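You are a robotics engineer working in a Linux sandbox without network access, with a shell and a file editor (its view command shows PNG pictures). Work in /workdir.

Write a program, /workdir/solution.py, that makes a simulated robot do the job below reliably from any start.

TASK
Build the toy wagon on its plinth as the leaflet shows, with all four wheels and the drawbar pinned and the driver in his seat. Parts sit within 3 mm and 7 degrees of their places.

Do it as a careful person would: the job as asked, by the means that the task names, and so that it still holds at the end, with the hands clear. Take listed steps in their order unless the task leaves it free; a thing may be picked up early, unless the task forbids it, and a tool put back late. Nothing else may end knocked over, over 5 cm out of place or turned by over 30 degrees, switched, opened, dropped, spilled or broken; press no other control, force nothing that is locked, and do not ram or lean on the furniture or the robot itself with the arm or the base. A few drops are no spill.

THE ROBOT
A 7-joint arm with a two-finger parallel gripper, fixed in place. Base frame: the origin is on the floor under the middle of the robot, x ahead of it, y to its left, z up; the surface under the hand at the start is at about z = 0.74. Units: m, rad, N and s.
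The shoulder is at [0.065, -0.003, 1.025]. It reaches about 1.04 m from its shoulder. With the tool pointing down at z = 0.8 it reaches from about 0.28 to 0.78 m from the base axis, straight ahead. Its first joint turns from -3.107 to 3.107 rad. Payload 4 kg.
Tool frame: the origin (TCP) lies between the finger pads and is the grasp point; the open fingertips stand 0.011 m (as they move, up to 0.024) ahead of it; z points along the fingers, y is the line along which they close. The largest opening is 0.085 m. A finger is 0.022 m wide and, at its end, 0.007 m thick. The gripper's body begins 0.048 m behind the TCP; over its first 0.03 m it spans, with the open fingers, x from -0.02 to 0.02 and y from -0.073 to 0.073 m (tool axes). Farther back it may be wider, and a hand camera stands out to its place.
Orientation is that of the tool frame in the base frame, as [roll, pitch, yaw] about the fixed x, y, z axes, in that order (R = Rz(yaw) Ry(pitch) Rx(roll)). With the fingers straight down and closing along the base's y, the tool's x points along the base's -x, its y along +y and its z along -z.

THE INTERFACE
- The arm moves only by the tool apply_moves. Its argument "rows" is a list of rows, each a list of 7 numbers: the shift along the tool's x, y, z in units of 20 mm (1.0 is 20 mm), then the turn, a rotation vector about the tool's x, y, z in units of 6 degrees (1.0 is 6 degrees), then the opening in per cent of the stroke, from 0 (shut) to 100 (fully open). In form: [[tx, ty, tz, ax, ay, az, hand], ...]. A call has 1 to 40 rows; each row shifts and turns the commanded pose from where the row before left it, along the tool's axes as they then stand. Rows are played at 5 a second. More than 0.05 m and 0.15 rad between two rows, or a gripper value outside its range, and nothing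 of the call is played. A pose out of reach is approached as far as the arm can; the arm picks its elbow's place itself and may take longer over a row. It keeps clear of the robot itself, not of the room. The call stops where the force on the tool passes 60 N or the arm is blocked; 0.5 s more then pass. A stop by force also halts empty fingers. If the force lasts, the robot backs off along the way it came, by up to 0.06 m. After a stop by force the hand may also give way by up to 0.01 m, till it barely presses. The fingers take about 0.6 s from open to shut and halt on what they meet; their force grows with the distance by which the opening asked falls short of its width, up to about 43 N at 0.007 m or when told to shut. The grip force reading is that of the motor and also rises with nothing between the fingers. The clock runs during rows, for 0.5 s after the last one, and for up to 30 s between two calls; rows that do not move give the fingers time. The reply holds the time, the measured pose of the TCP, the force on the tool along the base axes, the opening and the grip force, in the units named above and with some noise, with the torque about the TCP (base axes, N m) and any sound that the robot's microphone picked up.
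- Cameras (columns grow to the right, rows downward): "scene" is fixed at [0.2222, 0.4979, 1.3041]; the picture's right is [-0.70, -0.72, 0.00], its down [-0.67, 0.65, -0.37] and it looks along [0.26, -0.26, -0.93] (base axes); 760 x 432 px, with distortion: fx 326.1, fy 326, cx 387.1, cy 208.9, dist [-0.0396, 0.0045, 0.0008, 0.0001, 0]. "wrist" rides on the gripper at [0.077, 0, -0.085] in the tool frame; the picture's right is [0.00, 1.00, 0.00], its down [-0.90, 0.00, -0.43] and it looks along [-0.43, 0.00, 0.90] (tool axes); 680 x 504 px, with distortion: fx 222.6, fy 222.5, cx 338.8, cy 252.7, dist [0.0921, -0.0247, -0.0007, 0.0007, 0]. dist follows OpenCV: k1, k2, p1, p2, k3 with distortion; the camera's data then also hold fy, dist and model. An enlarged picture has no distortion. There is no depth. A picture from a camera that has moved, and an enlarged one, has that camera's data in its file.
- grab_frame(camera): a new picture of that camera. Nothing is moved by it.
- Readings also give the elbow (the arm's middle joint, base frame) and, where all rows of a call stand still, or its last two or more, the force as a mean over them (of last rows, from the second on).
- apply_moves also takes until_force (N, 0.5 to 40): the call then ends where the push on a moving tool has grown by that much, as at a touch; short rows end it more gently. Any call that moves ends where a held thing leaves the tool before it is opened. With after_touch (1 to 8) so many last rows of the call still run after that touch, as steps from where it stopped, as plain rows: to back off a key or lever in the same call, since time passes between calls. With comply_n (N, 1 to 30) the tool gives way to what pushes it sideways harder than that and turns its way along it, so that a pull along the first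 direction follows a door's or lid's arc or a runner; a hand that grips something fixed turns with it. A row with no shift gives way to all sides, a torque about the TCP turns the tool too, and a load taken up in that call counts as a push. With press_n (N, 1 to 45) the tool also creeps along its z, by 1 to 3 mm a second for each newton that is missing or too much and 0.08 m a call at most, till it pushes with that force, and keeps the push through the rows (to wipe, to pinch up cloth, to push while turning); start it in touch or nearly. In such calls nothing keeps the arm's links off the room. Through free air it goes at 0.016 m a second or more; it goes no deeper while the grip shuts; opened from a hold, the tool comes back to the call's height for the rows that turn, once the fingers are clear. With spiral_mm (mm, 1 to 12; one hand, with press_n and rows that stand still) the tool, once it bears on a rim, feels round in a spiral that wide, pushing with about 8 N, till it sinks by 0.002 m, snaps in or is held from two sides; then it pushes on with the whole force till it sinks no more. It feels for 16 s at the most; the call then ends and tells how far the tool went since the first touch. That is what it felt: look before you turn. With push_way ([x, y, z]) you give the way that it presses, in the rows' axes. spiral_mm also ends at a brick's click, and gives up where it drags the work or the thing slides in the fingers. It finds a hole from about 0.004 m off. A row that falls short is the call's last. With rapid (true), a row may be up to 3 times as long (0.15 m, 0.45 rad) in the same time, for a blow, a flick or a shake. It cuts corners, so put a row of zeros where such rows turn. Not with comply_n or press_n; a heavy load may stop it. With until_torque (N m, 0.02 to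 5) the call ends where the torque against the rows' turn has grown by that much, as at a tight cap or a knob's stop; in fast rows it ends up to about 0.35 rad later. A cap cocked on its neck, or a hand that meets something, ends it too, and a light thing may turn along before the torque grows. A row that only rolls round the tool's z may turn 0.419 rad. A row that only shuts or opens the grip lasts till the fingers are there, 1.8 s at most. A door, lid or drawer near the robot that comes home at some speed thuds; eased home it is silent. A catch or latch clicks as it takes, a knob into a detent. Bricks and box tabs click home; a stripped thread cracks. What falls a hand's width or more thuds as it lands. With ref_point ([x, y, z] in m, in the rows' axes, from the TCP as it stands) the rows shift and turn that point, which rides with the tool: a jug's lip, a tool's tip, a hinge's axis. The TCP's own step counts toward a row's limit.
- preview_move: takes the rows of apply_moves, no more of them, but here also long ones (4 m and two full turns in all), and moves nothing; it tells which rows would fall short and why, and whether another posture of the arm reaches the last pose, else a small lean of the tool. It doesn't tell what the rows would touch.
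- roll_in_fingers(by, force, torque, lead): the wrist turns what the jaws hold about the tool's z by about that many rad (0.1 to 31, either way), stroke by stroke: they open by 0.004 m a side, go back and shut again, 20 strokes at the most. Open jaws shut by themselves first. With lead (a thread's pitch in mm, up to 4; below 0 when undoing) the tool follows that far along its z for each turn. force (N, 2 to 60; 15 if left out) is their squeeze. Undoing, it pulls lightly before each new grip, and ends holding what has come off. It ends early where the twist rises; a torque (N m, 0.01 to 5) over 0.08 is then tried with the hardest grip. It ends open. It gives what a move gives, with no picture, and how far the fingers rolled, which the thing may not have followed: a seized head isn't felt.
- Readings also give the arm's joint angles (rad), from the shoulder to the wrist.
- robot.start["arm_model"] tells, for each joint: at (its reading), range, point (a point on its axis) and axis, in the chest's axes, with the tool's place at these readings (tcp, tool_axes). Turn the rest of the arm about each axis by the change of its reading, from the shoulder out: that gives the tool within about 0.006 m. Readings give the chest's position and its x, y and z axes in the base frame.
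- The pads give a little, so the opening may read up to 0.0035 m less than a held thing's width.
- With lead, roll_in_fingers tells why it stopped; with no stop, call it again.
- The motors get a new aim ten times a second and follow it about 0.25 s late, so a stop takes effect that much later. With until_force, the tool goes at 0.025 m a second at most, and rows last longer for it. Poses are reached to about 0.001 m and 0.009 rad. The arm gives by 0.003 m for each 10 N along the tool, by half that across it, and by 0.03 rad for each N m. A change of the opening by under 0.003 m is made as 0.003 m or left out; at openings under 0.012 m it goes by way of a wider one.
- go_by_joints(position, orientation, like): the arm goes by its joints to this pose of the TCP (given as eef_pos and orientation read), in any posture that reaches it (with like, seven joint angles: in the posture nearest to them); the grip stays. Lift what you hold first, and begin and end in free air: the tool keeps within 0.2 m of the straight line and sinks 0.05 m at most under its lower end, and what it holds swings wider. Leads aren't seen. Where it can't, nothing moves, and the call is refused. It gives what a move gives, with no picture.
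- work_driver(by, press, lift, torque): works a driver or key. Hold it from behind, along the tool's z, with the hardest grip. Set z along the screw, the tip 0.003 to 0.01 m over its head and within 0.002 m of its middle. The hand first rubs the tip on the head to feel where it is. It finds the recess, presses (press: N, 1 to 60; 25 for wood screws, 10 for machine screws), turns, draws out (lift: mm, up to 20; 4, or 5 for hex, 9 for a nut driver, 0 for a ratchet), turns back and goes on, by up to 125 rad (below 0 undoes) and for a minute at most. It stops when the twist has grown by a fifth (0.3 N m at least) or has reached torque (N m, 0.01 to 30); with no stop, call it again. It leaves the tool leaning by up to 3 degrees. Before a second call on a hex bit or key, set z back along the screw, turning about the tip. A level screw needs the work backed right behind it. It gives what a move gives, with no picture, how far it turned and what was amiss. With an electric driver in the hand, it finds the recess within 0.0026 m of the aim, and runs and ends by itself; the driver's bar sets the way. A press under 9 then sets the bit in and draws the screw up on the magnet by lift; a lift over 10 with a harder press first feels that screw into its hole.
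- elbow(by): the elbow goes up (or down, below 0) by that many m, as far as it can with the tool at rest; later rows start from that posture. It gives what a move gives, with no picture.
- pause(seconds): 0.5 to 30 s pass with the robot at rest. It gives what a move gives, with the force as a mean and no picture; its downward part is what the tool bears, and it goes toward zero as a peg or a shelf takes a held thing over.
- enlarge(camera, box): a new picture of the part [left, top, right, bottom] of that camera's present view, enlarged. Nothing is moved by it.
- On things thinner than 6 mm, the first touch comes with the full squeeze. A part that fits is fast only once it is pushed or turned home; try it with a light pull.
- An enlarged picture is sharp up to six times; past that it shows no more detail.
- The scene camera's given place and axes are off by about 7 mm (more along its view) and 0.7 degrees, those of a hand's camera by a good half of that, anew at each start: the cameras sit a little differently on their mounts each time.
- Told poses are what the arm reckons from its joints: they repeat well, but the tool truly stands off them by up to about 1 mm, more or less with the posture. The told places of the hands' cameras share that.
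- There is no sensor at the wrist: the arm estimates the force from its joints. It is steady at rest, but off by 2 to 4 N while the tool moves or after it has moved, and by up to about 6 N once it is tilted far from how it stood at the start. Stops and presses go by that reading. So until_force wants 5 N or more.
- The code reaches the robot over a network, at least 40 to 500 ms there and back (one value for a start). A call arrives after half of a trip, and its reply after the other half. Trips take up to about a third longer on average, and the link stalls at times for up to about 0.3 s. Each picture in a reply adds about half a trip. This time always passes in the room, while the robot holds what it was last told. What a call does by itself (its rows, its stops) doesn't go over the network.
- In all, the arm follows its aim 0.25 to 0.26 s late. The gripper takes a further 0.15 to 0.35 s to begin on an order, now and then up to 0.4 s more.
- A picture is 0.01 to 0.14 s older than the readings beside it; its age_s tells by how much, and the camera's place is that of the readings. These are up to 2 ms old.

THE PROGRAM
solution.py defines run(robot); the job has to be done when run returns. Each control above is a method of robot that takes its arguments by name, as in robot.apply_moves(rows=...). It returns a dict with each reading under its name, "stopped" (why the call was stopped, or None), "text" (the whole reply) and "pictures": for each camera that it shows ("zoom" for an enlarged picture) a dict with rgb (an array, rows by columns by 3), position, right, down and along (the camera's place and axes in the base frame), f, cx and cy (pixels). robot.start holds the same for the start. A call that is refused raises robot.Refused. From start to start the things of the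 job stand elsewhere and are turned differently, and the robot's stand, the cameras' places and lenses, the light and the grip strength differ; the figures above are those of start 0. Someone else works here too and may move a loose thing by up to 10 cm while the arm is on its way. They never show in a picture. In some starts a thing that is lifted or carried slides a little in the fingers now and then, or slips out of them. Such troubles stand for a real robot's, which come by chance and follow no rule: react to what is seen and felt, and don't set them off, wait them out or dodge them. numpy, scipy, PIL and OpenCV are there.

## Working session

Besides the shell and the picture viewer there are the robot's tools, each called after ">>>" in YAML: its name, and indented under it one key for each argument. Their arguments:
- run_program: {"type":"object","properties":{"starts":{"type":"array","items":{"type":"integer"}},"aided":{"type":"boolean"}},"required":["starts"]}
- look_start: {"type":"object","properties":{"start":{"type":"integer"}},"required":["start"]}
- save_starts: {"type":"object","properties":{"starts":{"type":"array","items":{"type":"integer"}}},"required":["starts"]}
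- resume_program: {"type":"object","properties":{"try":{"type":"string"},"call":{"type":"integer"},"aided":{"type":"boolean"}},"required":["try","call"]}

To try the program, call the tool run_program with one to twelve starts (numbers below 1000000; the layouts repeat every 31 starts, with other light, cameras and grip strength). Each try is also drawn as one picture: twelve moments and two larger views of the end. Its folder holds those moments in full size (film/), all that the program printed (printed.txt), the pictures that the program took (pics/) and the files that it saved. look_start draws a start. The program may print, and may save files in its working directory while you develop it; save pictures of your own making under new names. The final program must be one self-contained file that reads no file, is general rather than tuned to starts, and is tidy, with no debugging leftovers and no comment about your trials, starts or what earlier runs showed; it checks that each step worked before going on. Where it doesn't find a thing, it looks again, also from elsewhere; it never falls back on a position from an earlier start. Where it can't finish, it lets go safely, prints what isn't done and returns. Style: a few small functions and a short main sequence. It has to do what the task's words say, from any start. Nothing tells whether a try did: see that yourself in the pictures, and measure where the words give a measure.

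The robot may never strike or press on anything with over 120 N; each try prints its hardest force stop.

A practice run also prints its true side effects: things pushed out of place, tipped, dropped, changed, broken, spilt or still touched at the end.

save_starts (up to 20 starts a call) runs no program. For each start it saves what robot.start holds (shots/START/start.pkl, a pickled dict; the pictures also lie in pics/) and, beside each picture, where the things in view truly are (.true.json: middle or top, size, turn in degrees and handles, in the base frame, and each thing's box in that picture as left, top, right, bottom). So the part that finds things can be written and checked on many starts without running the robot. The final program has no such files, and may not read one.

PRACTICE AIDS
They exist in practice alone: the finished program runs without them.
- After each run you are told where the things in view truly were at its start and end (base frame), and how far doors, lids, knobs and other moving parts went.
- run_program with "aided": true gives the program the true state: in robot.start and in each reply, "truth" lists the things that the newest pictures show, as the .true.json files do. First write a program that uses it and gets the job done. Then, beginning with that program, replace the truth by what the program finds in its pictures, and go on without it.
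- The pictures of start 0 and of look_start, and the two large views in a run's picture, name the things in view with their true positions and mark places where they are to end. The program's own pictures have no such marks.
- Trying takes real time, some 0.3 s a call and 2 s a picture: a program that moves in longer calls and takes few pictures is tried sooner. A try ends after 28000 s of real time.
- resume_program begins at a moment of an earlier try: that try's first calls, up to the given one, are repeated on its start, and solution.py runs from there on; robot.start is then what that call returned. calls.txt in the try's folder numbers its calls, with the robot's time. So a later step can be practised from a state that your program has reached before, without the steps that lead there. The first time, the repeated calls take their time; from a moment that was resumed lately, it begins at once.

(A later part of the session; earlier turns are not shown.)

```bash
cd /workdir && cat src/70_work.py
```

```text
# ---------------------------------------------------------------- handling

TOUCH = 8.0  # N
HOVER = 7.0  # how far before a slot a part is looked at
NUDGES = ((0, 0), (-1.6, 0), (1.6, 0), (0, 1.5), (0, -1.5), (-3.2, 0), (3.2, 0))


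class Builder:
    """Finds, takes and puts in parts."""

    def __init__(self, arm):
        self.arm, self.bench = arm, Bench()
        self.held, self.grasp, self.width = None, None, None
        self.misses = []  # where grips and shoves have been tried since a part was last got hold of

    def in_hand(self):
        self.held.pose = self.arm.tool @ self.grasp
        return self.held

    def balls(self):
        """What moves with the tool."""
        if self.held is None:
            return np.vstack([hand_balls(round(self.arm.opening)), finger_shape(round(self.arm.asked)).balls])
        own = self.held.shape.balls
        return np.vstack([hand_balls(self.width), np.c_[moved(self.grasp, own[:, :3]), own[:, 3]]])

    def cross_to(self, end):
        """Goes to a pose by the lowest way that clears everything, known or not."""
        arm, things, balls = self.arm, self.bench.others() + self.bench.floors, self.balls()
        for level in BOARD + np.array([58, 78, 100, 120, 140, 165, 200, 240]):
            first, last = (shifted(pose, Z * max(level - lowest(balls, pose), 0)) for pose in (arm.tool, end))
            path = [first, *arm.swing(first, last)]
            dense = [pose for leg in zip(path, path[1:]) for pose in line(*leg, step=12, turn=0.05)]
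            if clearance(balls, dense, things).min() >= 11:
                break
        arm.follow(line(arm.tool, first) + path + [last] + line(last, end, 30) + [end])
        self.check_grip()

    def travel(self, end, careful=0.0):
        """Goes up, across and down to a pose, in a plain posture; the last part of the way down is felt."""
        arm, above = self.arm, shifted(end, careful * Z)
        for count in range(3):
            arm.raise_elbow()
            if self.held is None and (arm.is_wound() or count == 2):
                self.cross_to(arm.rest())
                arm.unwind()
            self.cross_to(above)
            if arm.is_at(above):
                break
            if DEBUG: print('Astray', (arm.joints / DEG).round(), above[:3, 3].round(), arm.tool[:3, 3].round(), (arm.posture(above)[0] / DEG).round())
        else:
            raise Setback("the arm does not get where it should")
        if careful and not arm.move(end, 5, until_force=1.5 * TOUCH):
            arm.move(above)
            raise Setback("something is in the way")

    def check_grip(self):
        if self.held is not None and self.arm.opening < 2.5:
            name, self.held = self.held.kind.name, None
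            raise Setback(f"the {name} has slipped out of the fingers")

    def survey(self, wide=False):
        """Looks over the whole jig, or the bench around it, then closely at what is in doubt."""
        arm, bench, views = self.arm, self.bench, []
        arm.asked = STROKE
        for y in np.array([315, 105, -105, -315]) * np.copysign(1 + wide / 8, arm.tool[1, 3]):
            self.travel(upright(0, (-150 + 30 * wide, y, 215 + 30 * wide)) @ frame(turn=Y * (15 + 8 * wide) * DEG))
            corners = product((-265, 215 + 180 * wide), (y - 200, y + 200), [BOARD])
            views.append(arm.look(np.array(list(corners))))
        for slot in bench.holders:
            bench.examine(slot, views)
        bench.track(views)
        for part in bench.parts:
            part.is_close = False
        self.clear_up(bench.discover(views))

    def clear_up(self, doubts):
        looked = [(0, 0, 999)]
        for doubt in doubts:
            if any(kind.colour == doubt.kind.colour for kind in self.bench.missing()) and len(looked) < 6:
                if norm(doubt.middle - looked).min() > 35:
                    looked.append(doubt.middle)
                    self.inspect(doubt)

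    def search(self, kind):
        """Looks for a lost part around the jig, then where the wagon and the holders may hide it."""
        self.survey(wide=True)
        for x, y in ((-90, 0), (0, 60), (0, -60), (100, 40), (100, -40), (40, 320), (-100, 305), (-100, -285)):
            if kind in self.bench.missing():
                self.inspect(Part(PIN, PIN.lying(X, 0, np.array([x, y, BOARD]))))

    def check_wagon(self):
        """Looks from both sides at all that has been put in, and more closely at what does not seem to sit."""
        arm, bench, views = self.arm, self.bench, []
        slots = [slot for slot in bench.places if bench.part_in(slot) or slot is bench.open_places()[0]]
        arm.asked = STROKE
        for side in np.array([1, -1]) * np.copysign(1, arm.tool[1, 0]):
            self.travel(frame((-30, side * 50, 100), np.radians((-20 * side, -10, 0))) @ upright(side * np.pi / 2))
            views.append(arm.look(np.array(list(product((-185, 110), (-50 * side, 110 * side), (BOARD, 50))))))
        for slot in slots:
            expected = bench.part_in(slot)
            bench.examine(slot, views)
            if expected and not bench.is_filled(slot):
                bench.examine(slot, self.stereo(expected, bench.part_in(slot)))
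        bench.track(views)
        self.clear_up(bench.discover(views))

    def stereo(self, thing, double=None):
        """Two close views of a thing, from where least of it is hidden; none if it is out of reach."""
        arm, others, options = self.arm, self.bench.others(thing, double), []
        outward = unit(np.cross(thing.middle - arm.shoulder, Z))
        near = [other for other in others if other.distance([thing.middle]) < 90]
        points = thing.corners[thing.corners[:, 2] >= thing.middle[2]]
        arm.asked = STROKE
        for spin, lean, distance in product(range(0, 360, 30), (0, 18, 36), (105, 150)):
            aimed = frame(thing.middle, outward * lean * DEG) @ upright(spin * DEG)
            pair = np.array([aimed @ frame((-30, side, -distance)) for side in (-60, 60)])
            cost = arm.strain(pair).sum() + abs(arm.roll(aimed) - arm.joints[6]) + distance / 40
            for eye in (pair @ arm.mount)[:, :3, 3]:
                cost += 25 * np.mean(np.any([other.hides(points, eye, -0.5) for other in near], axis=0))
            options.append((cost + 12 - clearance(self.balls(), pair, others).min(), pair))
        (cost, pair), views = min(options, key=lambda option: option[0]), []
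        for pose in sorted(pair if np.isfinite(cost) else [], key=lambda pose: norm((pose - arm.tool)[:3, 3])):
            self.travel(pose)
            views.append(arm.look(np.vstack([thing.corners, thing.middle + ring(8) * 62]), 12))
        return views

    def inspect(self, part):
        """Looks closely at where a loose part is thought to be, and notes what truly lies there."""
        bench, views = self.bench, self.stereo(part)
        bench.parts = [other for other in bench.parts if other is not part]
        bench.track(views)
        known = list(bench.parts)
        bench.discover(views)
        for new in bench.parts:
            new.is_close |= new not in known and norm(new.middle - part.middle) < 25

    def verify(self, slot):
        """Looks at a slot from here and, if no part shows seated in it, from two better places."""
        expected = self.bench.part_in(slot) or Part(slot.kind, slot.pose)
        self.bench.examine(slot, [self.arm.look(np.vstack([expected.corners, expected.middle + ring(8) * 45]))])
        if not self.bench.is_filled(slot):
            self.bench.examine(slot, self.stereo(expected, self.bench.part_in(slot)))

    def sight_source(self, station, tool):
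        """From just before the grip, sees that the part is still there. Gives the tool's pose, set right."""
        bench, part, before = self.bench, station.part, station.part.pose
        views = [self.arm.look(np.vstack([part.corners, tool[:3, 3] + ring(8) * 50]))]
        bench.track(views)
        if station.slot:
            bench.examine(station.slot, views)
            part = bench.part_in(station.slot)
        count = len(bench.parts)
        bench.discover(views)
        if part not in bench.parts or len(bench.parts) > count:
            raise Setback(f"things have moved at the {station.kind.name}")
        return part, part.kind.aligned(part.pose, before) @ inv(before) @ tool

    def take(self, station, grip):
        arm, width, tool = self.arm, station.kind.widths[grip], station.tool(grip)
        arm.asked = max(width + PLAY, 45)
        self.travel(tool @ frame(Z * -BACK))
        part, tool = self.sight_source(station, tool)
        opening = max(width + np.linspace(PLAY, LEAST_PLAY, 3),
                      key=lambda opening: clearance(hand_balls(opening), tool, self.bench.others(part), 3)[0])
        arm.set_fingers(opening)
        path = line(arm.tool, tool @ frame(Z * -40), 5) + line(tool @ frame(Z * -40), tool @ frame(Z * -8), 5)
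        if not (arm.follow(path, until_force=TOUCH) and arm.move(tool, 1.5, until_force=TOUCH)):
            if DEBUG: print('   touched', (inv(tool) @ arm.tool)[:3, 3].round(1), arm.force)
            if norm((arm.tool - tool)[:3, 3]) > 3:
                arm.move(arm.tool @ frame(Z * -40))
                raise Setback(f"the fingers meet something on their way to the {part.kind.name}")
            arm.move(shifted(arm.tool, Z))
        arm.set_fingers(0)
        if DEBUG: print('   shut', round(arm.opening, 1), 'of', width, (inv(tool) @ arm.tool)[:3, 3].round(1), arm.force.round(1))
        if not -4.5 < arm.opening - width < 2:
            arm.set_fingers(opening)
            arm.move(arm.tool @ frame(Z * -40))
            raise Setback(f"the fingers have missed the {part.kind.name}")
        self.bench.parts.remove(part)
        self.held, self.width = part, width
        self.grasp = frame(moved(inv(arm.tool), tool[:3, 3]) * (1, 0, 1)) @ inv(tool) @ part.pose

    def lift(self, out):
        arm, free = self.arm, shifted(self.arm.tool, out)
        if not arm.follow(line(arm.tool, free, 5) + line(free, shifted(free, 10 * Z), 5), until_force=25):
            self.check_grip()
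            raise Setback(f"the {self.held.kind.name} does not come free")

    def sight_held(self, slot=None):
        """Measures how the part sits in the fingers and, in the same picture, where the slot is."""
        arm, bench, part = self.arm, self.bench, self.in_hand()
        views = [arm.look(np.vstack([part.corners, (slot.pose[:3, 3] if slot else part.middle) + ring(8) * 42]))]
        pads, others, fits = arm.tool @ frame(Z * (fingertip(self.width) - 6)), bench.others(), []
        least = 0.9 * edge_count(part, views, others)
        for turn, along, aside in product((0, 12, -12, 26, -26), (0, 6, -6), (0, 6, -6)):
            guess = Thing(part.shape, pads @ frame((aside, 0, along), Y * turn * DEG) @ inv(pads) @ part.pose)
            fits.append(fit(guess, views, (1.5, 0.5, 1.5, 1.5, 6, 1.5), others, 4, pads, least))
            if fits[-1][1] > (0.65 if len(fits) == 1 else 0.8):
                break
        pose, score = max(fits, key=lambda entry: entry[1])
        unslid = fit(part, views, (0.15, 0.5, 0.15, 1.5, 0.6, 1.5), others, 2, pads)
        if DEBUG: d = inv(pads) @ pose @ inv(part.pose) @ pads; print('   (loose', d[:3, 3].round(1), (turn_of(d) / DEG).round(1), round(score, 2), round(unslid[1], 2))
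        if unslid[1] > 0.87 * score:
            pose, score = unslid
        if DEBUG: d = inv(pads) @ pose @ inv(part.pose) @ pads; print('   in hand', d[:3, 3].round(1), (turn_of(d) / DEG).round(1), round(score, 2), len(fits))
        if score < SURE:
            raise Setback(f"the {part.kind.name} does not show well in the fingers")
        self.grasp = inv(arm.tool) @ pose
        if slot and not bench.refit(slot.host, views, self.in_hand()):
            bench.refit(slot.host, [arm.look(slot.host.corners)], self.in_hand())

    def aim(self, slot, out):
        """The tool's pose that has the part in line with the slot, so far out of its seat."""
        return shifted(slot.kind.aligned(slot.pose, self.in_hand().pose), slot.way * out) @ inv(self.grasp)

    def line_up(self, slot):
        """Brings the part before the slot's mouth, looking again after every large correction."""
        for _ in range(4):
            self.sight_held(slot)
            seated, hover = self.aim(slot, slot.drop), self.aim(slot, slot.depth + HOVER)
            if clearance(hand_balls(self.width), seated, self.bench.others() + self.bench.floors[1:])[0] < -2:
                raise Setback(f"the {slot.kind.name} has slid too far in the fingers")
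            if norm((hover - self.arm.tool)[:3, 3]) < 3 and angle_between(hover, self.arm.tool) < 3 * DEG:
                break
            self.arm.move(hover, 5, until_force=1.5 * TOUCH)

    def approach(self, slot, nudge):
        """Closes in on the mouth. The part is taken to be off by the nudge: away from the camera, and aside."""
        sight = self.in_hand().pose[:3, 3] - (self.arm.tool @ self.arm.mount)[:3, 3]
        aside = unit(np.cross(slot.way, sight))
        self.grasp = shifted(self.grasp, nudge @ np.array([np.cross(aside, slot.way), aside]) @ self.arm.tool[:3, :3])
        for gap in (4.5, 2):
            self.arm.move(self.aim(slot, slot.depth + gap), 1.5, until_force=TOUCH)

    def push_in(self, slot, force):
        """Pushes along the slot until the part sits or is held up. Gives how far it is still short."""
        self.arm.move(self.aim(slot, slot.drop or (0 if slot.kind is DRAWBAR else -0.8)), 1.5, until_force=force)
        self.check_grip()
        if DEBUG: print('   pushed', np.round(np.array(slot.offset(self.in_hand())) / (1, 1, DEG), 1), 'of', slot.depth, self.arm.force.round(1))
        return slot.offset(self.in_hand())[0] - slot.drop

    def twist(self, slot, feed, count=4):
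        """Turns the part to and fro about the slot's axis, so many times, while it goes in by the feed."""
        out, step = slot.offset(self.in_hand())[0], 0.14 if slot.is_tight else 0.07 if slot.kind.is_round else 0.025
        turns = np.tile([1, 2, 1, 0, -1, -2, -1, 0], count) * step
        way = line(self.arm.tool, self.aim(slot, out - feed), count=len(turns))
        self.arm.follow([pose @ self.grasp @ frame(turn=Z * turn) @ inv(self.grasp) for pose, turn in zip(way, turns)])
        self.check_grip()

    def giving(self, slot):
        """Notes how far a pin has slid up in the fingers. Gives how far the slot has sunk with a tipping chassis."""
        chassis, pin = self.bench.chassis, self.in_hand()
        views = [self.arm.look(np.vstack([chassis.corners, pin.corners]))]
        pose, score = fit(chassis, views, (1, 1.5, 1.5, 4, 2, 0.5), [*self.bench.parts, pin], 6)
        if score < SURE:
            raise Setback("the chassis does not show well")
        slid, score = fit(pin, views, (0.3, 0.3, 4, 1, 1, 1), self.bench.others(), 3)
        if DEBUG: print('   slid', (slid - pin.pose)[:3, 3].round(1), round(score, 2))
        if score > SURE:
            self.grasp = self.grasp @ frame(Z * (slid - pin.pose)[2, 3])
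        return (slot.pose - pose @ slot.local)[2, 3]

    def work_in(self, slot):
        """Twists a tight pin in, no faster than it slides: a straight push would tip the chassis.
        Gives how far it is still short."""
        if slot.offset(self.in_hand())[0] > slot.depth:
            self.arm.move(self.aim(slot, slot.depth - 2.5), 0.5, until_force=TOUCH)
        shorts = []
        while True:
            sunk = self.giving(slot)
            shorts.append(slot.offset(self.in_hand())[0] + sunk)
            if DEBUG: print('   twisted', np.round(np.array(slot.offset(self.in_hand())) / (1, 1, DEG), 1), 'sunk', round(sunk, 1), self.arm.force.round(1), truth_of('linch', self.held.middle))
            if slot.offset(self.in_hand())[1] > 3 and shorts[-1] > slot.depth / 2:
                return slot.depth
            gains = -np.diff([shorts[0] + 1.5, *shorts])
            is_home = shorts[-1] < -1 or (shorts[-1] < 1.2 and gains[-1] < 0.6 and len(shorts) > 1)
            is_on_rim = shorts[-1] > slot.depth - 1.2 and (sunk > 0.8 or len(shorts) > 1)
            is_stuck = gains[-3:].sum() < 0.8 and len(shorts) > 3
            if is_home or is_on_rim or is_stuck or self.arm.force[2] > 3 * TOUCH:
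                return shorts[-1]
            self.twist(slot, np.clip(gains[-1] + 1.0 - 1.2 * sunk, -1, min(5, shorts[-1] + 1.2)))

    def seat(self, slot):
        """Takes a part that is in line with its slot home. Gives how far it is still short."""
        if slot.is_tight:
            return self.work_in(slot)
        short = self.push_in(slot, TOUCH)
        if 1.5 < short < slot.depth + 1.5 and slot.way[2] and slot in self.bench.places:
            self.twist(slot, 3, count=2)
            return self.push_in(slot, TOUCH)
        return self.push_in(slot, 1.5 * TOUCH) if 1.5 < short < slot.depth - slot.drop - 4 else short

    def put_in(self, slot, tool):
        self.travel(shifted(tool, slot.way * (slot.depth + HOVER - slot.drop)), careful=20)
        for nudge in NUDGES:
            self.line_up(slot)
            grasp = self.grasp
            self.approach(slot, nudge)
            if self.seat(slot) < (slot.depth - 5 if slot.is_tight else min(slot.depth - slot.drop - 5.5, 5)):
                return
            if slot.is_tight:
                self.twist(slot, -5)
            self.grasp = grasp
            self.arm.move(self.aim(slot, slot.depth + HOVER), 5, until_force=25)
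        raise Setback(f"the {slot.kind.name} does not go in")

    def lay_down(self, tool):
        self.travel(shifted(tool, 12 * Z), careful=15)
        self.arm.move(shifted(tool, -0.5 * Z), 1.2, until_force=0.8 * TOUCH)

    def let_go(self):
        arm, part = self.arm, self.in_hand()
        self.held, part.is_close = None, False
        self.bench.parts.append(part)
        arm.set_fingers(self.width + PLAY)
        arm.move(arm.tool @ frame(Z * -20), 5, until_force=20)
        arm.asked = max(self.width + PLAY, 45)
        arm.move(arm.tool @ frame(Z * (20 - BACK)), 12)

    def transfer(self, start, grip, end):
        """Takes a part from one station to another. A grip that fails is less likely to be chosen again."""
        self.misses.append(start.part.middle)
        try:
            self.take(start, grip)
            self.misses.clear()
            if end.slot and end.slot is start.slot:
                self.seat(end.slot)
            elif end.slot:
                self.lift(start.out)
                self.put_in(end.slot, end.tool(grip))
            else:
                self.lift(start.out)
                self.lay_down(end.tool(grip))
        except Setback:
            start.kind.costs[grip] += 1.5
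            raise
        self.let_go()
        if end.slot:
            self.verify(end.slot)

    def set_down(self):
        """Lowers what the hand holds onto a free spot, however it hangs, and lets go."""
        arm, tool = self.arm, plan_release(self.arm, self.bench, self.in_hand(), hand_balls(self.width + PLAY))
        with suppress(Setback):
            self.travel(shifted(tool, 35 * Z))
        if self.held is not None:
            arm.move(shifted(arm.tool, Z * ((tool - arm.tool)[2, 3] - 3)), 2, until_force=0.8 * TOUCH)
            self.let_go()

    def tries_at(self, part):
        return sum(norm(part.middle - place) < 4 for place in self.misses)

    def shove(self, part):
        """Pushes or rolls a loose part toward where it can be gripped. Tells whether there was a way to."""
        arm, bench = self.arm, self.bench
        plans = list(islice(shoves(arm, bench, part), 1 + 3 * self.tries_at(part))) if bench.is_loose(part) else []
        if plans:
            start, stroke, press = plans[-1]
            if DEBUG: print('Shove', part.kind.name, part.middle.round(), stroke.round(), start[:3, 2].round(2))
            self.misses.append(part.middle)
            arm.asked = 0
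            self.travel(shifted(start, 4 * Z), careful=35)
            arm.move(shifted(start, -press * Z), 1.5, until_force=1.5 * TOUCH)
            arm.move(shifted(arm.tool, stroke), 2.5, until_force=1.5 * TOUCH)
            arm.move(shifted(arm.tool, 12 * Z), 2.5)
            part.pose, part.is_close = shifted(part.pose, (arm.tool - start)[:3, 3] * (1, 1, 0)), False
            self.inspect(part)
        return bool(plans)

    def uncover(self, part):
        """Takes off the wagon the last unpinned thing that sits near a part. Tells whether there was one to take."""
        bench = self.bench
        pins = [other for other in bench.parts if other.kind is PIN and not bench.is_loose(other)]
        placed = [bench.part_in(slot) for slot in bench.places if not any(blocks(pin, slot) for pin in pins)]
        near = [other for other in placed if other not in (None, part)
                and other.distance(part.corners * (1, 1, 0) + other.middle * Z).min() < 45]
        plan = near and plan_aside(self.arm, bench, near[-1])
        if plan:
            self.transfer(*plan)
        return bool(plan)

    def choose(self, slot):
        """The parts that have to move next for the slot to be filled, and a plan for one of them, or None."""
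        arm, bench = self.arm, self.bench
        spares = [part for part in bench.parts if part.kind is slot.kind and bench.slot_of(part) not in bench.places]
        in_the_way = [part for part in filter(bench.is_loose, bench.others())
                      if blocks(part, slot) or is_hemmed_in(arm, bench, part, slot)]
        in_the_way += [part for part in bench.parts if (part.kind, slot.kind) == (RAIL, STAKE) and blocks(part, slot)]
        spares = list(filter(slot.holds, bench.parts)) or [part for part in in_the_way if part in spares] or spares
        in_the_way = [part for part in in_the_way if part not in spares]
        plan = plan_for(arm, bench, spares, slot) if spares and not in_the_way else None
        if plan and plan[2].slot:
            start, grip, end = plan
            hand = hand_balls(start.kind.widths[grip] + PLAY), [end.tool(grip), shifted(end.tool(grip), end.out)]
            in_the_way = [part for part in filter(bench.is_loose, bench.others(start.part))
                          if clearance(*hand, [part], 3).min() < 3]
        return (in_the_way[:1], plan_aside(arm, bench, in_the_way[0])) if in_the_way else (spares, plan)

    def fill(self, slot):
        """Does what filling a place takes: searching, looking closely, clearing the way and moving parts."""
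        bench = self.bench
        for _ in range(20):
            if bench.is_filled(slot):
                return
            if DEBUG: print('STEP', bench.places.index(slot), slot.kind.name)
            parts, plan = self.choose(slot)
            vague = [part for part in ([plan[0].part] if plan else parts) if bench.is_loose(part) and not part.is_close]
            if not parts:
                self.search(slot.kind)
                if not self.choose(slot)[0]:
                    raise Setback(f"no spare {slot.kind.name} is to be seen")
            elif vague:
                self.inspect(vague[0])
            elif plan:
                start, grip, end = plan
                if end.slot is slot and slot.is_tight and slot is not bench.open_places()[0]:
                    raise Setback(f"the {bench.open_places()[0].kind.name} has to go back on first")
                tries = self.tries_at(start.part)
                is_risky = tries % 3 == 2 or (tries == 0 and start.costs[:, grip].min() > 25)
                if not (is_risky and self.shove(start.part)):
                    self.transfer(*plan)
            elif not any(map(self.shove, parts)) and not any(map(self.uncover, parts)):
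                raise Setback(f"no way is found to take the {parts[0].kind.name}")
        raise Setback(f"no headway is made with the {slot.kind.name}")

    def withdraw(self):
        """Leaves the hand empty and well clear of everything."""
        if self.held is not None:
            self.set_down()
        self.travel(upright(0, (-150, 0, 215)) @ frame(turn=Y * 15 * DEG))


def assemble(builder, recheck):
    """Empties the hand, looks over everything and fills the open places in their order."""
    bench = builder.bench
    if builder.held is not None:
        builder.set_down()
    builder.survey()
    if recheck:
        builder.check_wagon()
    for slot in bench.open_places():
        if slot.kind is RAIL:
            builder.check_wagon()
        if slot in bench.open_places()[1:]:
            raise Setback(f"the {bench.open_places()[0].kind.name} has left its place")
        builder.fill(slot)
    builder.check_wagon()
    if bench.open_places():
        raise Setback("not every part sits in its place")


def attempt(step, *arguments):
    """Tells whether a step went through. A fit or a plan that has nothing to go on counts as a setback too."""
    try:
        step(*arguments)
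    except (Setback, ValueError, IndexError, cv2.error) as setback:
        print("Setback:", setback)
        if DEBUG and not isinstance(setback, Setback): print('CRASH', __import__('traceback').format_exc()[-600:])
        return False
    return True


def build(builder):
    """Begins afresh after every setback, until eight in a row have brought no headway."""
    bench, fewest, setbacks = builder.bench, len(builder.bench.places), 0
    while setbacks < 8 and not attempt(assemble, builder, setbacks > 0):
        setbacks = 1 if len(bench.open_places()) < fewest else setbacks + 1
        fewest = min(fewest, len(bench.open_places()))


def run(robot):
    builder = Builder(Arm(robot))
    if any(attempt(measure_wagon, builder.arm) for _ in range(3)):
        build(builder)
        attempt(builder.withdraw)
    left = [slot.kind.name for slot in builder.bench.open_places()]
    print("Not done: " + ", ".join(left) if left else "The wagon is built.")
```

```bash
cd /workdir && cat src/10_geometry.py src/20_shapes.py src/40_arm.py
```

```text
"""Builds the toy wagon on its plinth, in the order of the leaflet.

Every part is found by fitting its shape to pictures of the hand camera. A planner picks a grip that suits both
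where the part lies and where it goes, by way of a holder or a free spot on the board if it has to; a part that
can't be gripped is first pushed or rolled clear. Each part is measured again in the fingers, put in under a force
guard (the snug pins are twisted in) and looked at afterwards. The main sequence is at the end of the file.

Lengths are in mm, angles in rad unless named otherwise, and poses are 4 x 4 matrices: in the base frame until the
chassis has been measured, in the wagon's frame from then on.
"""
from contextlib import suppress
from functools import lru_cache
from itertools import chain, islice, product

import cv2
import numpy as np
from scipy.linalg import block_diag
from scipy.spatial import cKDTree
from scipy.spatial.transform import Rotation

X, Y, Z = np.eye(3)
DEG = np.pi / 180
DEBUG = True


class Setback(Exception):
    """A step did not work; it may when it is tried afresh."""


# ---------------------------------------------------------------- geometry

def frame(at=(0, 0, 0), turn=(0, 0, 0)):
    pose = np.eye(4)
    pose[:3, :3] = cv2.Rodrigues(np.array(turn, float))[0]
    pose[:3, 3] = at
    return pose


def axes_frame(y, z, at=(0, 0, 0)):
    pose = frame(at)
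    pose[:3, :3] = np.column_stack([np.cross(y, z), y, z])
    return pose


def inv(pose):
    return np.linalg.inv(pose)


def moved(pose, points):
    return np.asarray(points) @ pose[:3, :3].T + pose[:3, 3]


def shifted(poses, by):
    poses = poses.copy()
    poses[..., :3, 3] += by
    return poses


def norm(vectors):
    return np.linalg.norm(vectors, axis=-1)


def unit(vectors):
    return vectors / np.maximum(norm(vectors), 1e-9)[..., None]


def dot(a, b):
    return np.sum(a * b, axis=-1)


def turn_of(pose):
    return Rotation.from_matrix(pose[:3, :3]).as_rotvec()


def angle_between(one, other):
    return np.arccos(np.clip((np.sum(one[:3, :3] * other[:3, :3]) - 1) / 2, -1, 1))


def turn_between(a, b):
    """The shortest turn that takes direction a to direction b."""
    axis = np.cross(a, b)
    return unit(axis if norm(axis) > 1e-8 else np.cross(a, (0.1, 0.9, 0.3))) * np.arctan2(norm(axis), a @ b)


def heading(vector):
    return np.arctan2(vector[..., 1], vector[..., 0])


def line(start, end, step=45.0, turn=0.14, count=1):
    """Poses in even steps from start (left out) to end."""
    shift, spin = end[:3, 3] - start[:3, 3], turn_of(inv(start) @ end)
    count = int(np.ceil(max(norm(shift) / step, norm(spin) / turn, count)))
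    return [shifted(start @ frame(turn=spin * k / count), shift * k / count) for k in range(1, count + 1)]


def ring(count):
    angles = (np.arange(count) + 0.5) * 2 * np.pi / count
    return np.column_stack([np.cos(angles), np.sin(angles), np.zeros(count)])


def middles(length, step):
    """Where the pieces of a length, cut into steps, have their middles, from -1 to 1."""
    count = max(1, int(np.ceil(length / step)))
    return (np.arange(count) + 0.5) * 2 / count - 1
# ---------------------------------------------------------------- shapes

GREY, WOOD, BROWN, RED, BLUE, YELLOW = range(6)
OUTLINE, CREASE, RIM = range(3)
CORNERS = np.array(list(product((-1, 1), repeat=3)))


class Shape:
    """A rigid body: solids that hide and hinder, balls that fill it, hulls to draw it and edge samples to fit it."""

    def __init__(self, step=1.5):
        self.step = step
        self.solids, self.hulls = [], []
        self.balls, self.corners = np.zeros((0, 4)), np.zeros((0, 3))
        self.edges = np.zeros((0, 14))  # point, tangent, the normals of both faces, colour, sort of edge

    def add_edges(self, points, tangents, one, other, colour, sort):
        columns = np.broadcast_arrays(points, tangents, one, other)
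        self.edges = np.vstack([self.edges, np.hstack([*columns, np.tile([colour, sort], (len(points), 1))])])

    def add_solid(self, pose, half, is_round, corners, colour):
        self.solids.append((pose, half, is_round))
        self.hulls.append((corners, colour))
        self.corners = np.vstack([self.corners, corners])
        radius = half.min()
        room = (half - radius) * ((0.7, 0.7, 1) if is_round else 1)
        grid = [np.linspace(-r, r, min(int(np.ceil(1.3 * r / radius)) + 1, 16)) for r in room]
        inner = [[*moved(pose, centre), radius] for centre in product(*grid)]
        outer = [[*corner, 0] for corner in corners[::2 if is_round else 1]]
        self.balls = np.vstack([self.balls, inner, outer])

    def box(self, xs, ys, zs, colour=GREY, at=np.eye(4)):
        low, high = np.sort([xs, ys, zs]).T
        half, pose = (high - low) / 2, at @ frame((high + low) / 2)
        self.add_solid(pose, half, False, moved(pose, CORNERS * half), colour)
        for k, i, j in product(range(3), (-1, 1), (-1, 1)):
            along, one, other = np.roll(pose[:3, :3].T, -k, axis=0) * [[1], [i], [j]]
            a, b, c = np.roll(half, -k)
            points = pose[:3, 3] + one * b + other * c + np.outer(middles(2 * a, self.step) * a, along)
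            self.add_edges(points, along, one, other, colour, CREASE)
        return self

    def turned(self, profile, colour=GREY, at=np.eye(4)):
        """A body of revolution about z; the profile lists (height, radius) from the bottom up."""
        profile = np.array([(profile[0][0], 0), *profile, (profile[-1][0], 0)], float)
        slopes, turn = unit(np.diff(profile, axis=0)), at[:3, :3].T
        for (height, radius), before, after in zip(profile[1:], slopes, slopes[1:]):
            if before[1] * after[0] > before[0] * after[1]:
                out = ring(max(12, int(2 * np.pi * radius / self.step)))
                faces = [(out * rise - Z * flare) @ turn for rise, flare in (before, after)]
                self.add_edges(moved(at, out * radius + Z * height), np.cross(Z, out) @ turn, *faces, colour, OUTLINE)
        for (z0, r0), (z1, r1), (rise, flare) in zip(profile, profile[1:], slopes):
            if z1 > z0:
                corners = moved(at, np.vstack([ring(16) * r0 + Z * z0, ring(16) * r1 + Z * z1]))
                half = np.array([min(r0, r1), min(r0, r1), (z1 - z0) / 2])
                self.add_solid(at @ frame(Z * (z0 + z1) / 2), half, True, corners, colour)
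                faces, out = ring(60), unit(ring(60) + np.roll(ring(60), 1, axis=0))
                faces = (faces * rise - Z * flare) @ turn
                for share in (middles(z1 - z0, self.step) + 1) / 2:
                    points = moved(at, out * (r0 + (r1 - r0) * share) + Z * (z0 + (z1 - z0) * share))
                    self.add_edges(points, (Z * rise + out * flare) @ turn, faces, np.roll(faces, 1, axis=0),
                                   colour, OUTLINE)
        return self

    def hole(self, centre, radius, colour=GREY, facing=Z):
        out = moved(frame(turn=turn_between(Z, facing)), ring(20))
        self.add_edges(centre + out * radius, np.cross(facing, out), facing, -out, colour, RIM)
        return self

    def joined(self):
        """Drops the edges at which one box goes on as another."""
        past = 0.2 * (self.edges[:, 6:9] - self.edges[:, 9:12])
        gaps = [Thing(self, frame()).distance(self.edges[:, :3] + step) for step in (past, -past)]
        self.edges = self.edges[(np.minimum(*gaps) > 0) | (self.edges[:, 13] != CREASE)]
        return self

    @property
    def middle(self):
        return (self.corners.min(axis=0) + self.corners.max(axis=0)) / 2


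class Thing:
    """A shape at a pose."""

    def __init__(self, shape, pose):
        self.shape, self.pose = shape, pose

    @property
    def middle(self):
        return moved(self.pose, self.shape.middle)

    @property
    def corners(self):
        return moved(self.pose, self.shape.corners)

    def distance(self, points):
        """How far the points are from the surface, below 0 inside."""
        nearest = np.full(len(points), np.inf)
        for pose, half, is_round in self.shape.solids:
            over = np.abs(moved(inv(self.pose @ pose), points))
            over = np.column_stack([norm(over[:, :2]), over[:, 2]]) - half[1:] if is_round else over - half
            nearest = np.minimum(nearest, norm(np.maximum(over, 0)) + np.minimum(over.max(axis=1), 0))
        return nearest

    def hides(self, points, eye, grown):
        """Which of the points the thing, grown by a margin, hides from the eye."""
        hidden = np.zeros(len(points), bool)
        for pose, half, is_round in self.shape.solids:
            back, half = inv(self.pose @ pose), half + grown
            start = moved(back, points)
            way = moved(back, eye) - start + 1e-9
            enter, leave = np.sort([(-half - start) / way, (half - start) / way], axis=0)
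            if is_round:
                a, b = dot(way[:, :2], way[:, :2]), dot(way[:, :2], start[:, :2])
                root = np.sqrt(np.maximum(b * b - a * (dot(start[:, :2], start[:, :2]) - half[0] ** 2), 0))
                enter[:, :2], leave[:, :2] = ((-b - root) / a)[:, None], ((-b + root) / a)[:, None]
            hidden |= np.maximum(enter.max(axis=1), 0) < np.minimum(leave.min(axis=1), 1)
        return hidden


def clearance(balls, poses, things, enough=12.0):
    """For each pose of a body of balls, its gap to the nearest of the things, up to enough."""
    poses = np.asarray(poses).reshape(-1, 4, 4)
    points = (balls[:, :3] @ poses[:, :3, :3].transpose(0, 2, 1) + poses[:, None, :3, 3]).reshape(-1, 3)
    radii = np.tile(balls[:, 3], len(poses))
    gaps, feet, low_enough = np.full(len(poses), float(enough)), points[:, 2] - radii, np.arange(len(points))
    for thing in sorted(things, key=lambda thing: -thing.corners[:, 2].max()):
        low, high = thing.corners.min(axis=0) - enough, thing.corners.max(axis=0) + enough
        near = low_enough = low_enough[feet[low_enough] < high[2]]
        for k in (1, 0):
            near = near[np.abs(points[near, k] - (low[k] + high[k]) / 2) - radii[near] < (high[k] - low[k]) / 2]
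        if len(near):
            np.minimum.at(gaps, near // len(balls), thing.distance(points[near]) - radii[near])
    return gaps


def lowest(balls, poses):
    """For each pose of a body of balls, the height of its lowest point."""
    return (poses[..., 2, :3] @ balls[:, :3].T - balls[:, 3]).min(axis=-1) + poses[..., 2, 3]


# ---------------------------------------------------------------- the hand

STROKE = 85.0
PAD_HALF_WIDTH = 11.0
PLAY, LEAST_PLAY = 9.0, 5.0  # by how much the fingers stand wider than a part as they come and go


def fingertip(opening):
    """How far the fingertips stand ahead of the tool's origin; they swing on links."""
    return np.sqrt(57.15 ** 2 - (opening / 2 - 5.7) ** 2) - 32.9


@lru_cache(None)
def finger_shape(opening):
    shape, tip, pad = Shape(step=100), fingertip(opening), opening / 2
    for side in (frame(), frame(turn=Z * np.pi)):
        shape.box((-PAD_HALF_WIDTH, PAD_HALF_WIDTH), (pad, pad + 7), (tip - 38, tip), at=side)
        shape.box((-8, 8), (pad + 3, pad + 14), (tip - 40, tip - 7), at=side)
        shape.box((-15, 15), (pad + 2, pad + 32), (tip - 58, tip - 37), at=side)
        for width, start, end in ((20, (13, -84), (pad + 8, tip - 38)), (15, (57, -82), (pad + 27, tip - 48))):
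            start, end = np.r_[0, start], np.r_[0, end]
            link = side @ frame(start, turn_between(Z, unit(end - start)))
            shape.box((-width, width), (-7, 10), (-6, norm(end - start)), at=link)
    return shape.box((-21, 21), (-42, 42), (-90, -48))


@lru_cache(None)
def hand_balls(opening):
    """The fingers with the gripper's body, the wrist and the cameras on both sides."""
    body = Shape(step=100).turned([(-150, 44), (-76, 44)]).turned([(-360, 52), (-150, 52)])
    body.box((-95, -40), (-50, 50), (-205, -140))
    body.box((-25, 25), (-25, 25), (-30, 4), at=frame((77, 0, -85), Y * -25.5 * DEG))
    return np.vstack([finger_shape(opening).balls, body.balls + (0, 0, 0, 5)])
# ---------------------------------------------------------------- the arm

def camera_pose(picture):
    along = unit(np.array(picture["along"], float))
    return axes_frame(unit(np.cross(along, picture["right"])), along, 1000 * np.array(picture["position"]))


def upright(spin, at=(0, 0, 0)):
    """The tool pointing down, with the camera's side toward that heading."""
    return frame(at, Z * spin) @ frame(turn=X * np.pi)


class Arm:
    """Moves and pictures. Every move starts from the last reading, so errors do not add up."""

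    def __init__(self, robot):
        self.robot, self.asked, self.origin = robot, STROKE, np.eye(4)
        self.note(robot.start)
        self.lens = robot.start["pictures"]["wrist"]
        self.mount, self.mount_error = inv(self.tool) @ camera_pose(self.lens), np.eye(4)
        self.white = np.ones(3)
        model = robot.start["arm_model"]
        shoulder, elbow, wrist, tcp = 1000 * np.array([*model["point"][1::2], model["tcp"]])
        self.links = norm(elbow - shoulder), norm(wrist - elbow), norm(tcp - wrist)
        self.shoulder = 1000 * np.array(robot.start["chest position"]) + shoulder @ np.array(robot.start["chest axes"])

    def rebase(self, pose):
        """From here on, poses are counted from this one."""
        self.origin = self.origin @ pose
        self.tool, self.shoulder = inv(pose) @ self.tool, moved(inv(pose), self.shoulder)

    def call(self, control, **arguments):
        try:
            return getattr(self.robot, control)(**arguments)
        except self.robot.Refused as refusal:
            raise Setback(f"{control} is refused: {refusal}") from refusal

    def note(self, reply):
        turn = Rotation.from_euler("xyz", reply["orientation"]).as_rotvec()
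        self.tool = inv(self.origin) @ frame(1000 * np.array(reply["eef_pos"]), turn)
        self.opening, self.joints = 1000 * reply["opening"], np.array(reply["joint angles"])
        self.force = np.array(reply["wrist_force"]) @ self.origin[:3, :3]
        return not reply["stopped"]

    def follow(self, poses, **options):
        """Goes through the poses, a row each. Tells whether nothing stopped it."""
        poses = [self.within_reach(pose) for pose in poses]
        while poses:
            poses = [pose for leg in zip([self.tool, *poses], poses) for pose in line(*leg, 49, 0.149)]
            piece, poses = poses[:40], poses[40:]
            steps = [inv(a) @ b for a, b in zip([self.tool, *piece], piece)]
            rows = [np.r_[step[:3, 3] / 20, turn_of(step) / (6 * DEG), 100 * self.asked / STROKE] for step in steps]
            is_free = self.note(self.call("apply_moves", rows=np.round(rows, 5).tolist(), **options))
            if not is_free or norm((piece[-1] - self.tool)[:3, 3]) > 30:
                return False
        return True

    def move(self, pose, step=45.0, **options):
        return self.follow(line(self.tool, pose, step), **options)

    def set_fingers(self, opening):
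        self.asked = min(opening, STROKE)
        self.follow([self.tool])

    def posture(self, tools):
        """Joint angles that reach the poses with the elbow straight up, and how far the wrist is from the shoulder."""
        upper, fore, hand = self.links
        y, z = tools[..., :3, 1], tools[..., :3, 2]
        wrist = tools[..., :3, 3] - hand * z - self.shoulder
        span, ahead, side = norm(wrist), unit(wrist), unit(np.cross(Z, wrist))
        rise, drop = (np.arccos(np.clip((a * a + span ** 2 - b * b) / (2 * a * span), -1, 1))
                      for a, b in ((upper, fore), (fore, upper)))
        forearm = ahead * np.cos(drop)[..., None] - np.cross(ahead, side) * np.sin(drop)[..., None]
        hinge = unit(np.cross(forearm, z))
        hinge = hinge * np.where(dot(hinge, side) < 0, -1, 1)[..., None]
        about = [np.arctan2(dot(np.cross(a, b), axis), dot(a, b))
                 for a, b, axis in ((side, hinge, -forearm), (forearm, z, hinge), (-hinge, y, -z))]
        lower = [heading(wrist), np.arccos(ahead[..., 2]) - rise, 0 * span, rise + drop]
        return np.stack(lower + about, axis=-1), span

    def within_reach(self, pose):
        """The pose, leaned outward by as much as the arm is too short for it."""
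        at, z, hand = pose[:3, 3], pose[:3, 2], self.links[2]
        wrist = at - hand * z - self.shoulder
        lack, axis = max(norm(wrist) + 5 - sum(self.links[:2]), 0), np.cross(z, unit(wrist))
        return frame(at, axis * lack / hand / max(axis @ axis, 0.3)) @ shifted(pose, -at)

    def strain(self, tools):
        """How awkward the poses are for the arm; endless where they are out of reach or lean too far."""
        joints, span = self.posture(tools)
        twist, bend, roll = np.abs(joints[..., 4]) / DEG, joints[..., 5] / DEG, np.abs(joints[..., 6]) / DEG
        spare = sum(self.links[:2]) - span
        lean = np.arccos(np.clip(-tools[..., 2, 2], -1, 1)) / DEG
        excesses = ((45 - spare) / 18, (10 - spare) / 4, (330 - span) / 35, (twist - 55) / 20, (25 - bend) / 10,
                    (roll - 135) / 22)
        cost = sum(np.maximum(excess, 0) ** 2 for excess in excesses) + (lean / 30) ** 2
        return np.where((spare > -30) & (span > 258) & (bend < 113) & (lean < 61), cost, np.inf)

    def roll(self, tools, near=None):
        """How far the poses are rolled from where the last joint is at its middle, counted the short way to near."""
        joints = self.posture(tools)[0]
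        x, z = tools[..., :3, 0], tools[..., :3, 2]
        roll = heading(x - z * x[..., 2:] / (z[..., 2:] - 1.000001)) - joints[..., 0]
        near = joints[..., 6] if near is None else near
        return near + (roll - near + np.pi) % (2 * np.pi) - np.pi

    def swing(self, start, end):
        """Poses from start to end, rolling the way round that the last joint allows."""
        twist, bend, roll = self.posture(end)[0][4:]
        if bend * self.joints[5] < 0 and abs(self.joints[4]) > np.pi / 4:
            roll += np.pi * (np.sign(self.joints[4]) - np.sign(roll))
        ends = [np.r_[pose[:3, 3], turn_between(-Z, pose[:3, 2]), self.roll(pose, near) + self.posture(pose)[0][0]]
                for pose, near in ((start, self.joints[4] + self.joints[6]), (end, twist + roll))]
        change = ends[1] - ends[0]
        count = int(max(norm(change[:3]) / 40, (norm(change[3:6]) + abs(change[6])) / 0.14)) + 1
        return [frame(v[:3], v[3:6]) @ upright(v[6]) for v in np.linspace(*ends, count + 1)[1:]]

    def is_at(self, pose):
        return norm((pose - self.tool)[:3, 3]) < 8 and angle_between(self.within_reach(pose), self.tool) < 2 * DEG

    def raise_elbow(self):
        if abs(self.joints[2]) > 25 * DEG:
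            with suppress(Setback):
                self.note(self.call("elbow", by=0.3))

    def is_wound(self):
        """Whether the shoulder or the wrist has turned over."""
        return np.abs(self.joints[[2, 4]]).max() > 100 * DEG

    def rest(self):
        """A high pose at which shoulder and wrist are almost straight."""
        bearing = heading(self.tool[:3, 3] - self.shoulder)
        return frame(self.shoulder, Z * bearing) @ upright(0, (540, 0, 20)) @ frame(turn=Y * 40 * DEG)

    def unwind(self):
        """Takes an empty hand from high up to the rest pose by the joints, into a plain posture."""
        joints, pose = self.posture(self.rest())[0], self.origin @ self.rest()
        joints[0] += heading(self.origin[:3, 0])
        orientation = Rotation.from_matrix(pose[:3, :3]).as_euler("xyz")
        with suppress(Setback):
            self.note(self.call("go_by_joints", position=(pose[:3, 3] / 1000).tolist(),
                                orientation=orientation.tolist(), like=joints.tolist()))

    def look(self, points=None, margin=6):
        """A picture from the hand, enlarged as far as it still takes in the points."""
        size = np.array(self.lens["rgb"].shape[1::-1])
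        middle = half = size / 2
        if points is not None:
            local = moved(inv(self.tool @ self.mount @ self.mount_error), points)
            slopes = np.clip(local[:, :2] / np.maximum(local[:, 2:], 1), -1.5, 1.5)
            bulge = np.polyval([*self.lens.get("dist", (0, 0))[1::-1], 1], np.minimum(dot(slopes, slopes), 2))
            pixels = np.clip(self.lens["f"] * slopes * bulge[:, None] + (self.lens["cx"], self.lens["cy"]), 0, size)
            half = size / 2 * np.clip(((np.ptp(pixels, axis=0) + 2 * margin) / size).max(), 1 / 6, 1)
            middle = np.clip((pixels.min(axis=0) + pixels.max(axis=0)) / 2, half, size - half)
        box = [int(round(edge)) for edge in (*(middle - half), *(middle + half))]
        return self.view_of(self.call("enlarge", camera="wrist", box=box)["pictures"]["zoom"])

    def view_of(self, picture):
        camera = inv(self.origin) @ camera_pose(picture)
        self.tool = camera @ inv(self.mount)
        fingers = Thing(finger_shape(round(self.opening)), self.tool)
        return View(picture, camera @ self.mount_error, fingers, self.white)
```

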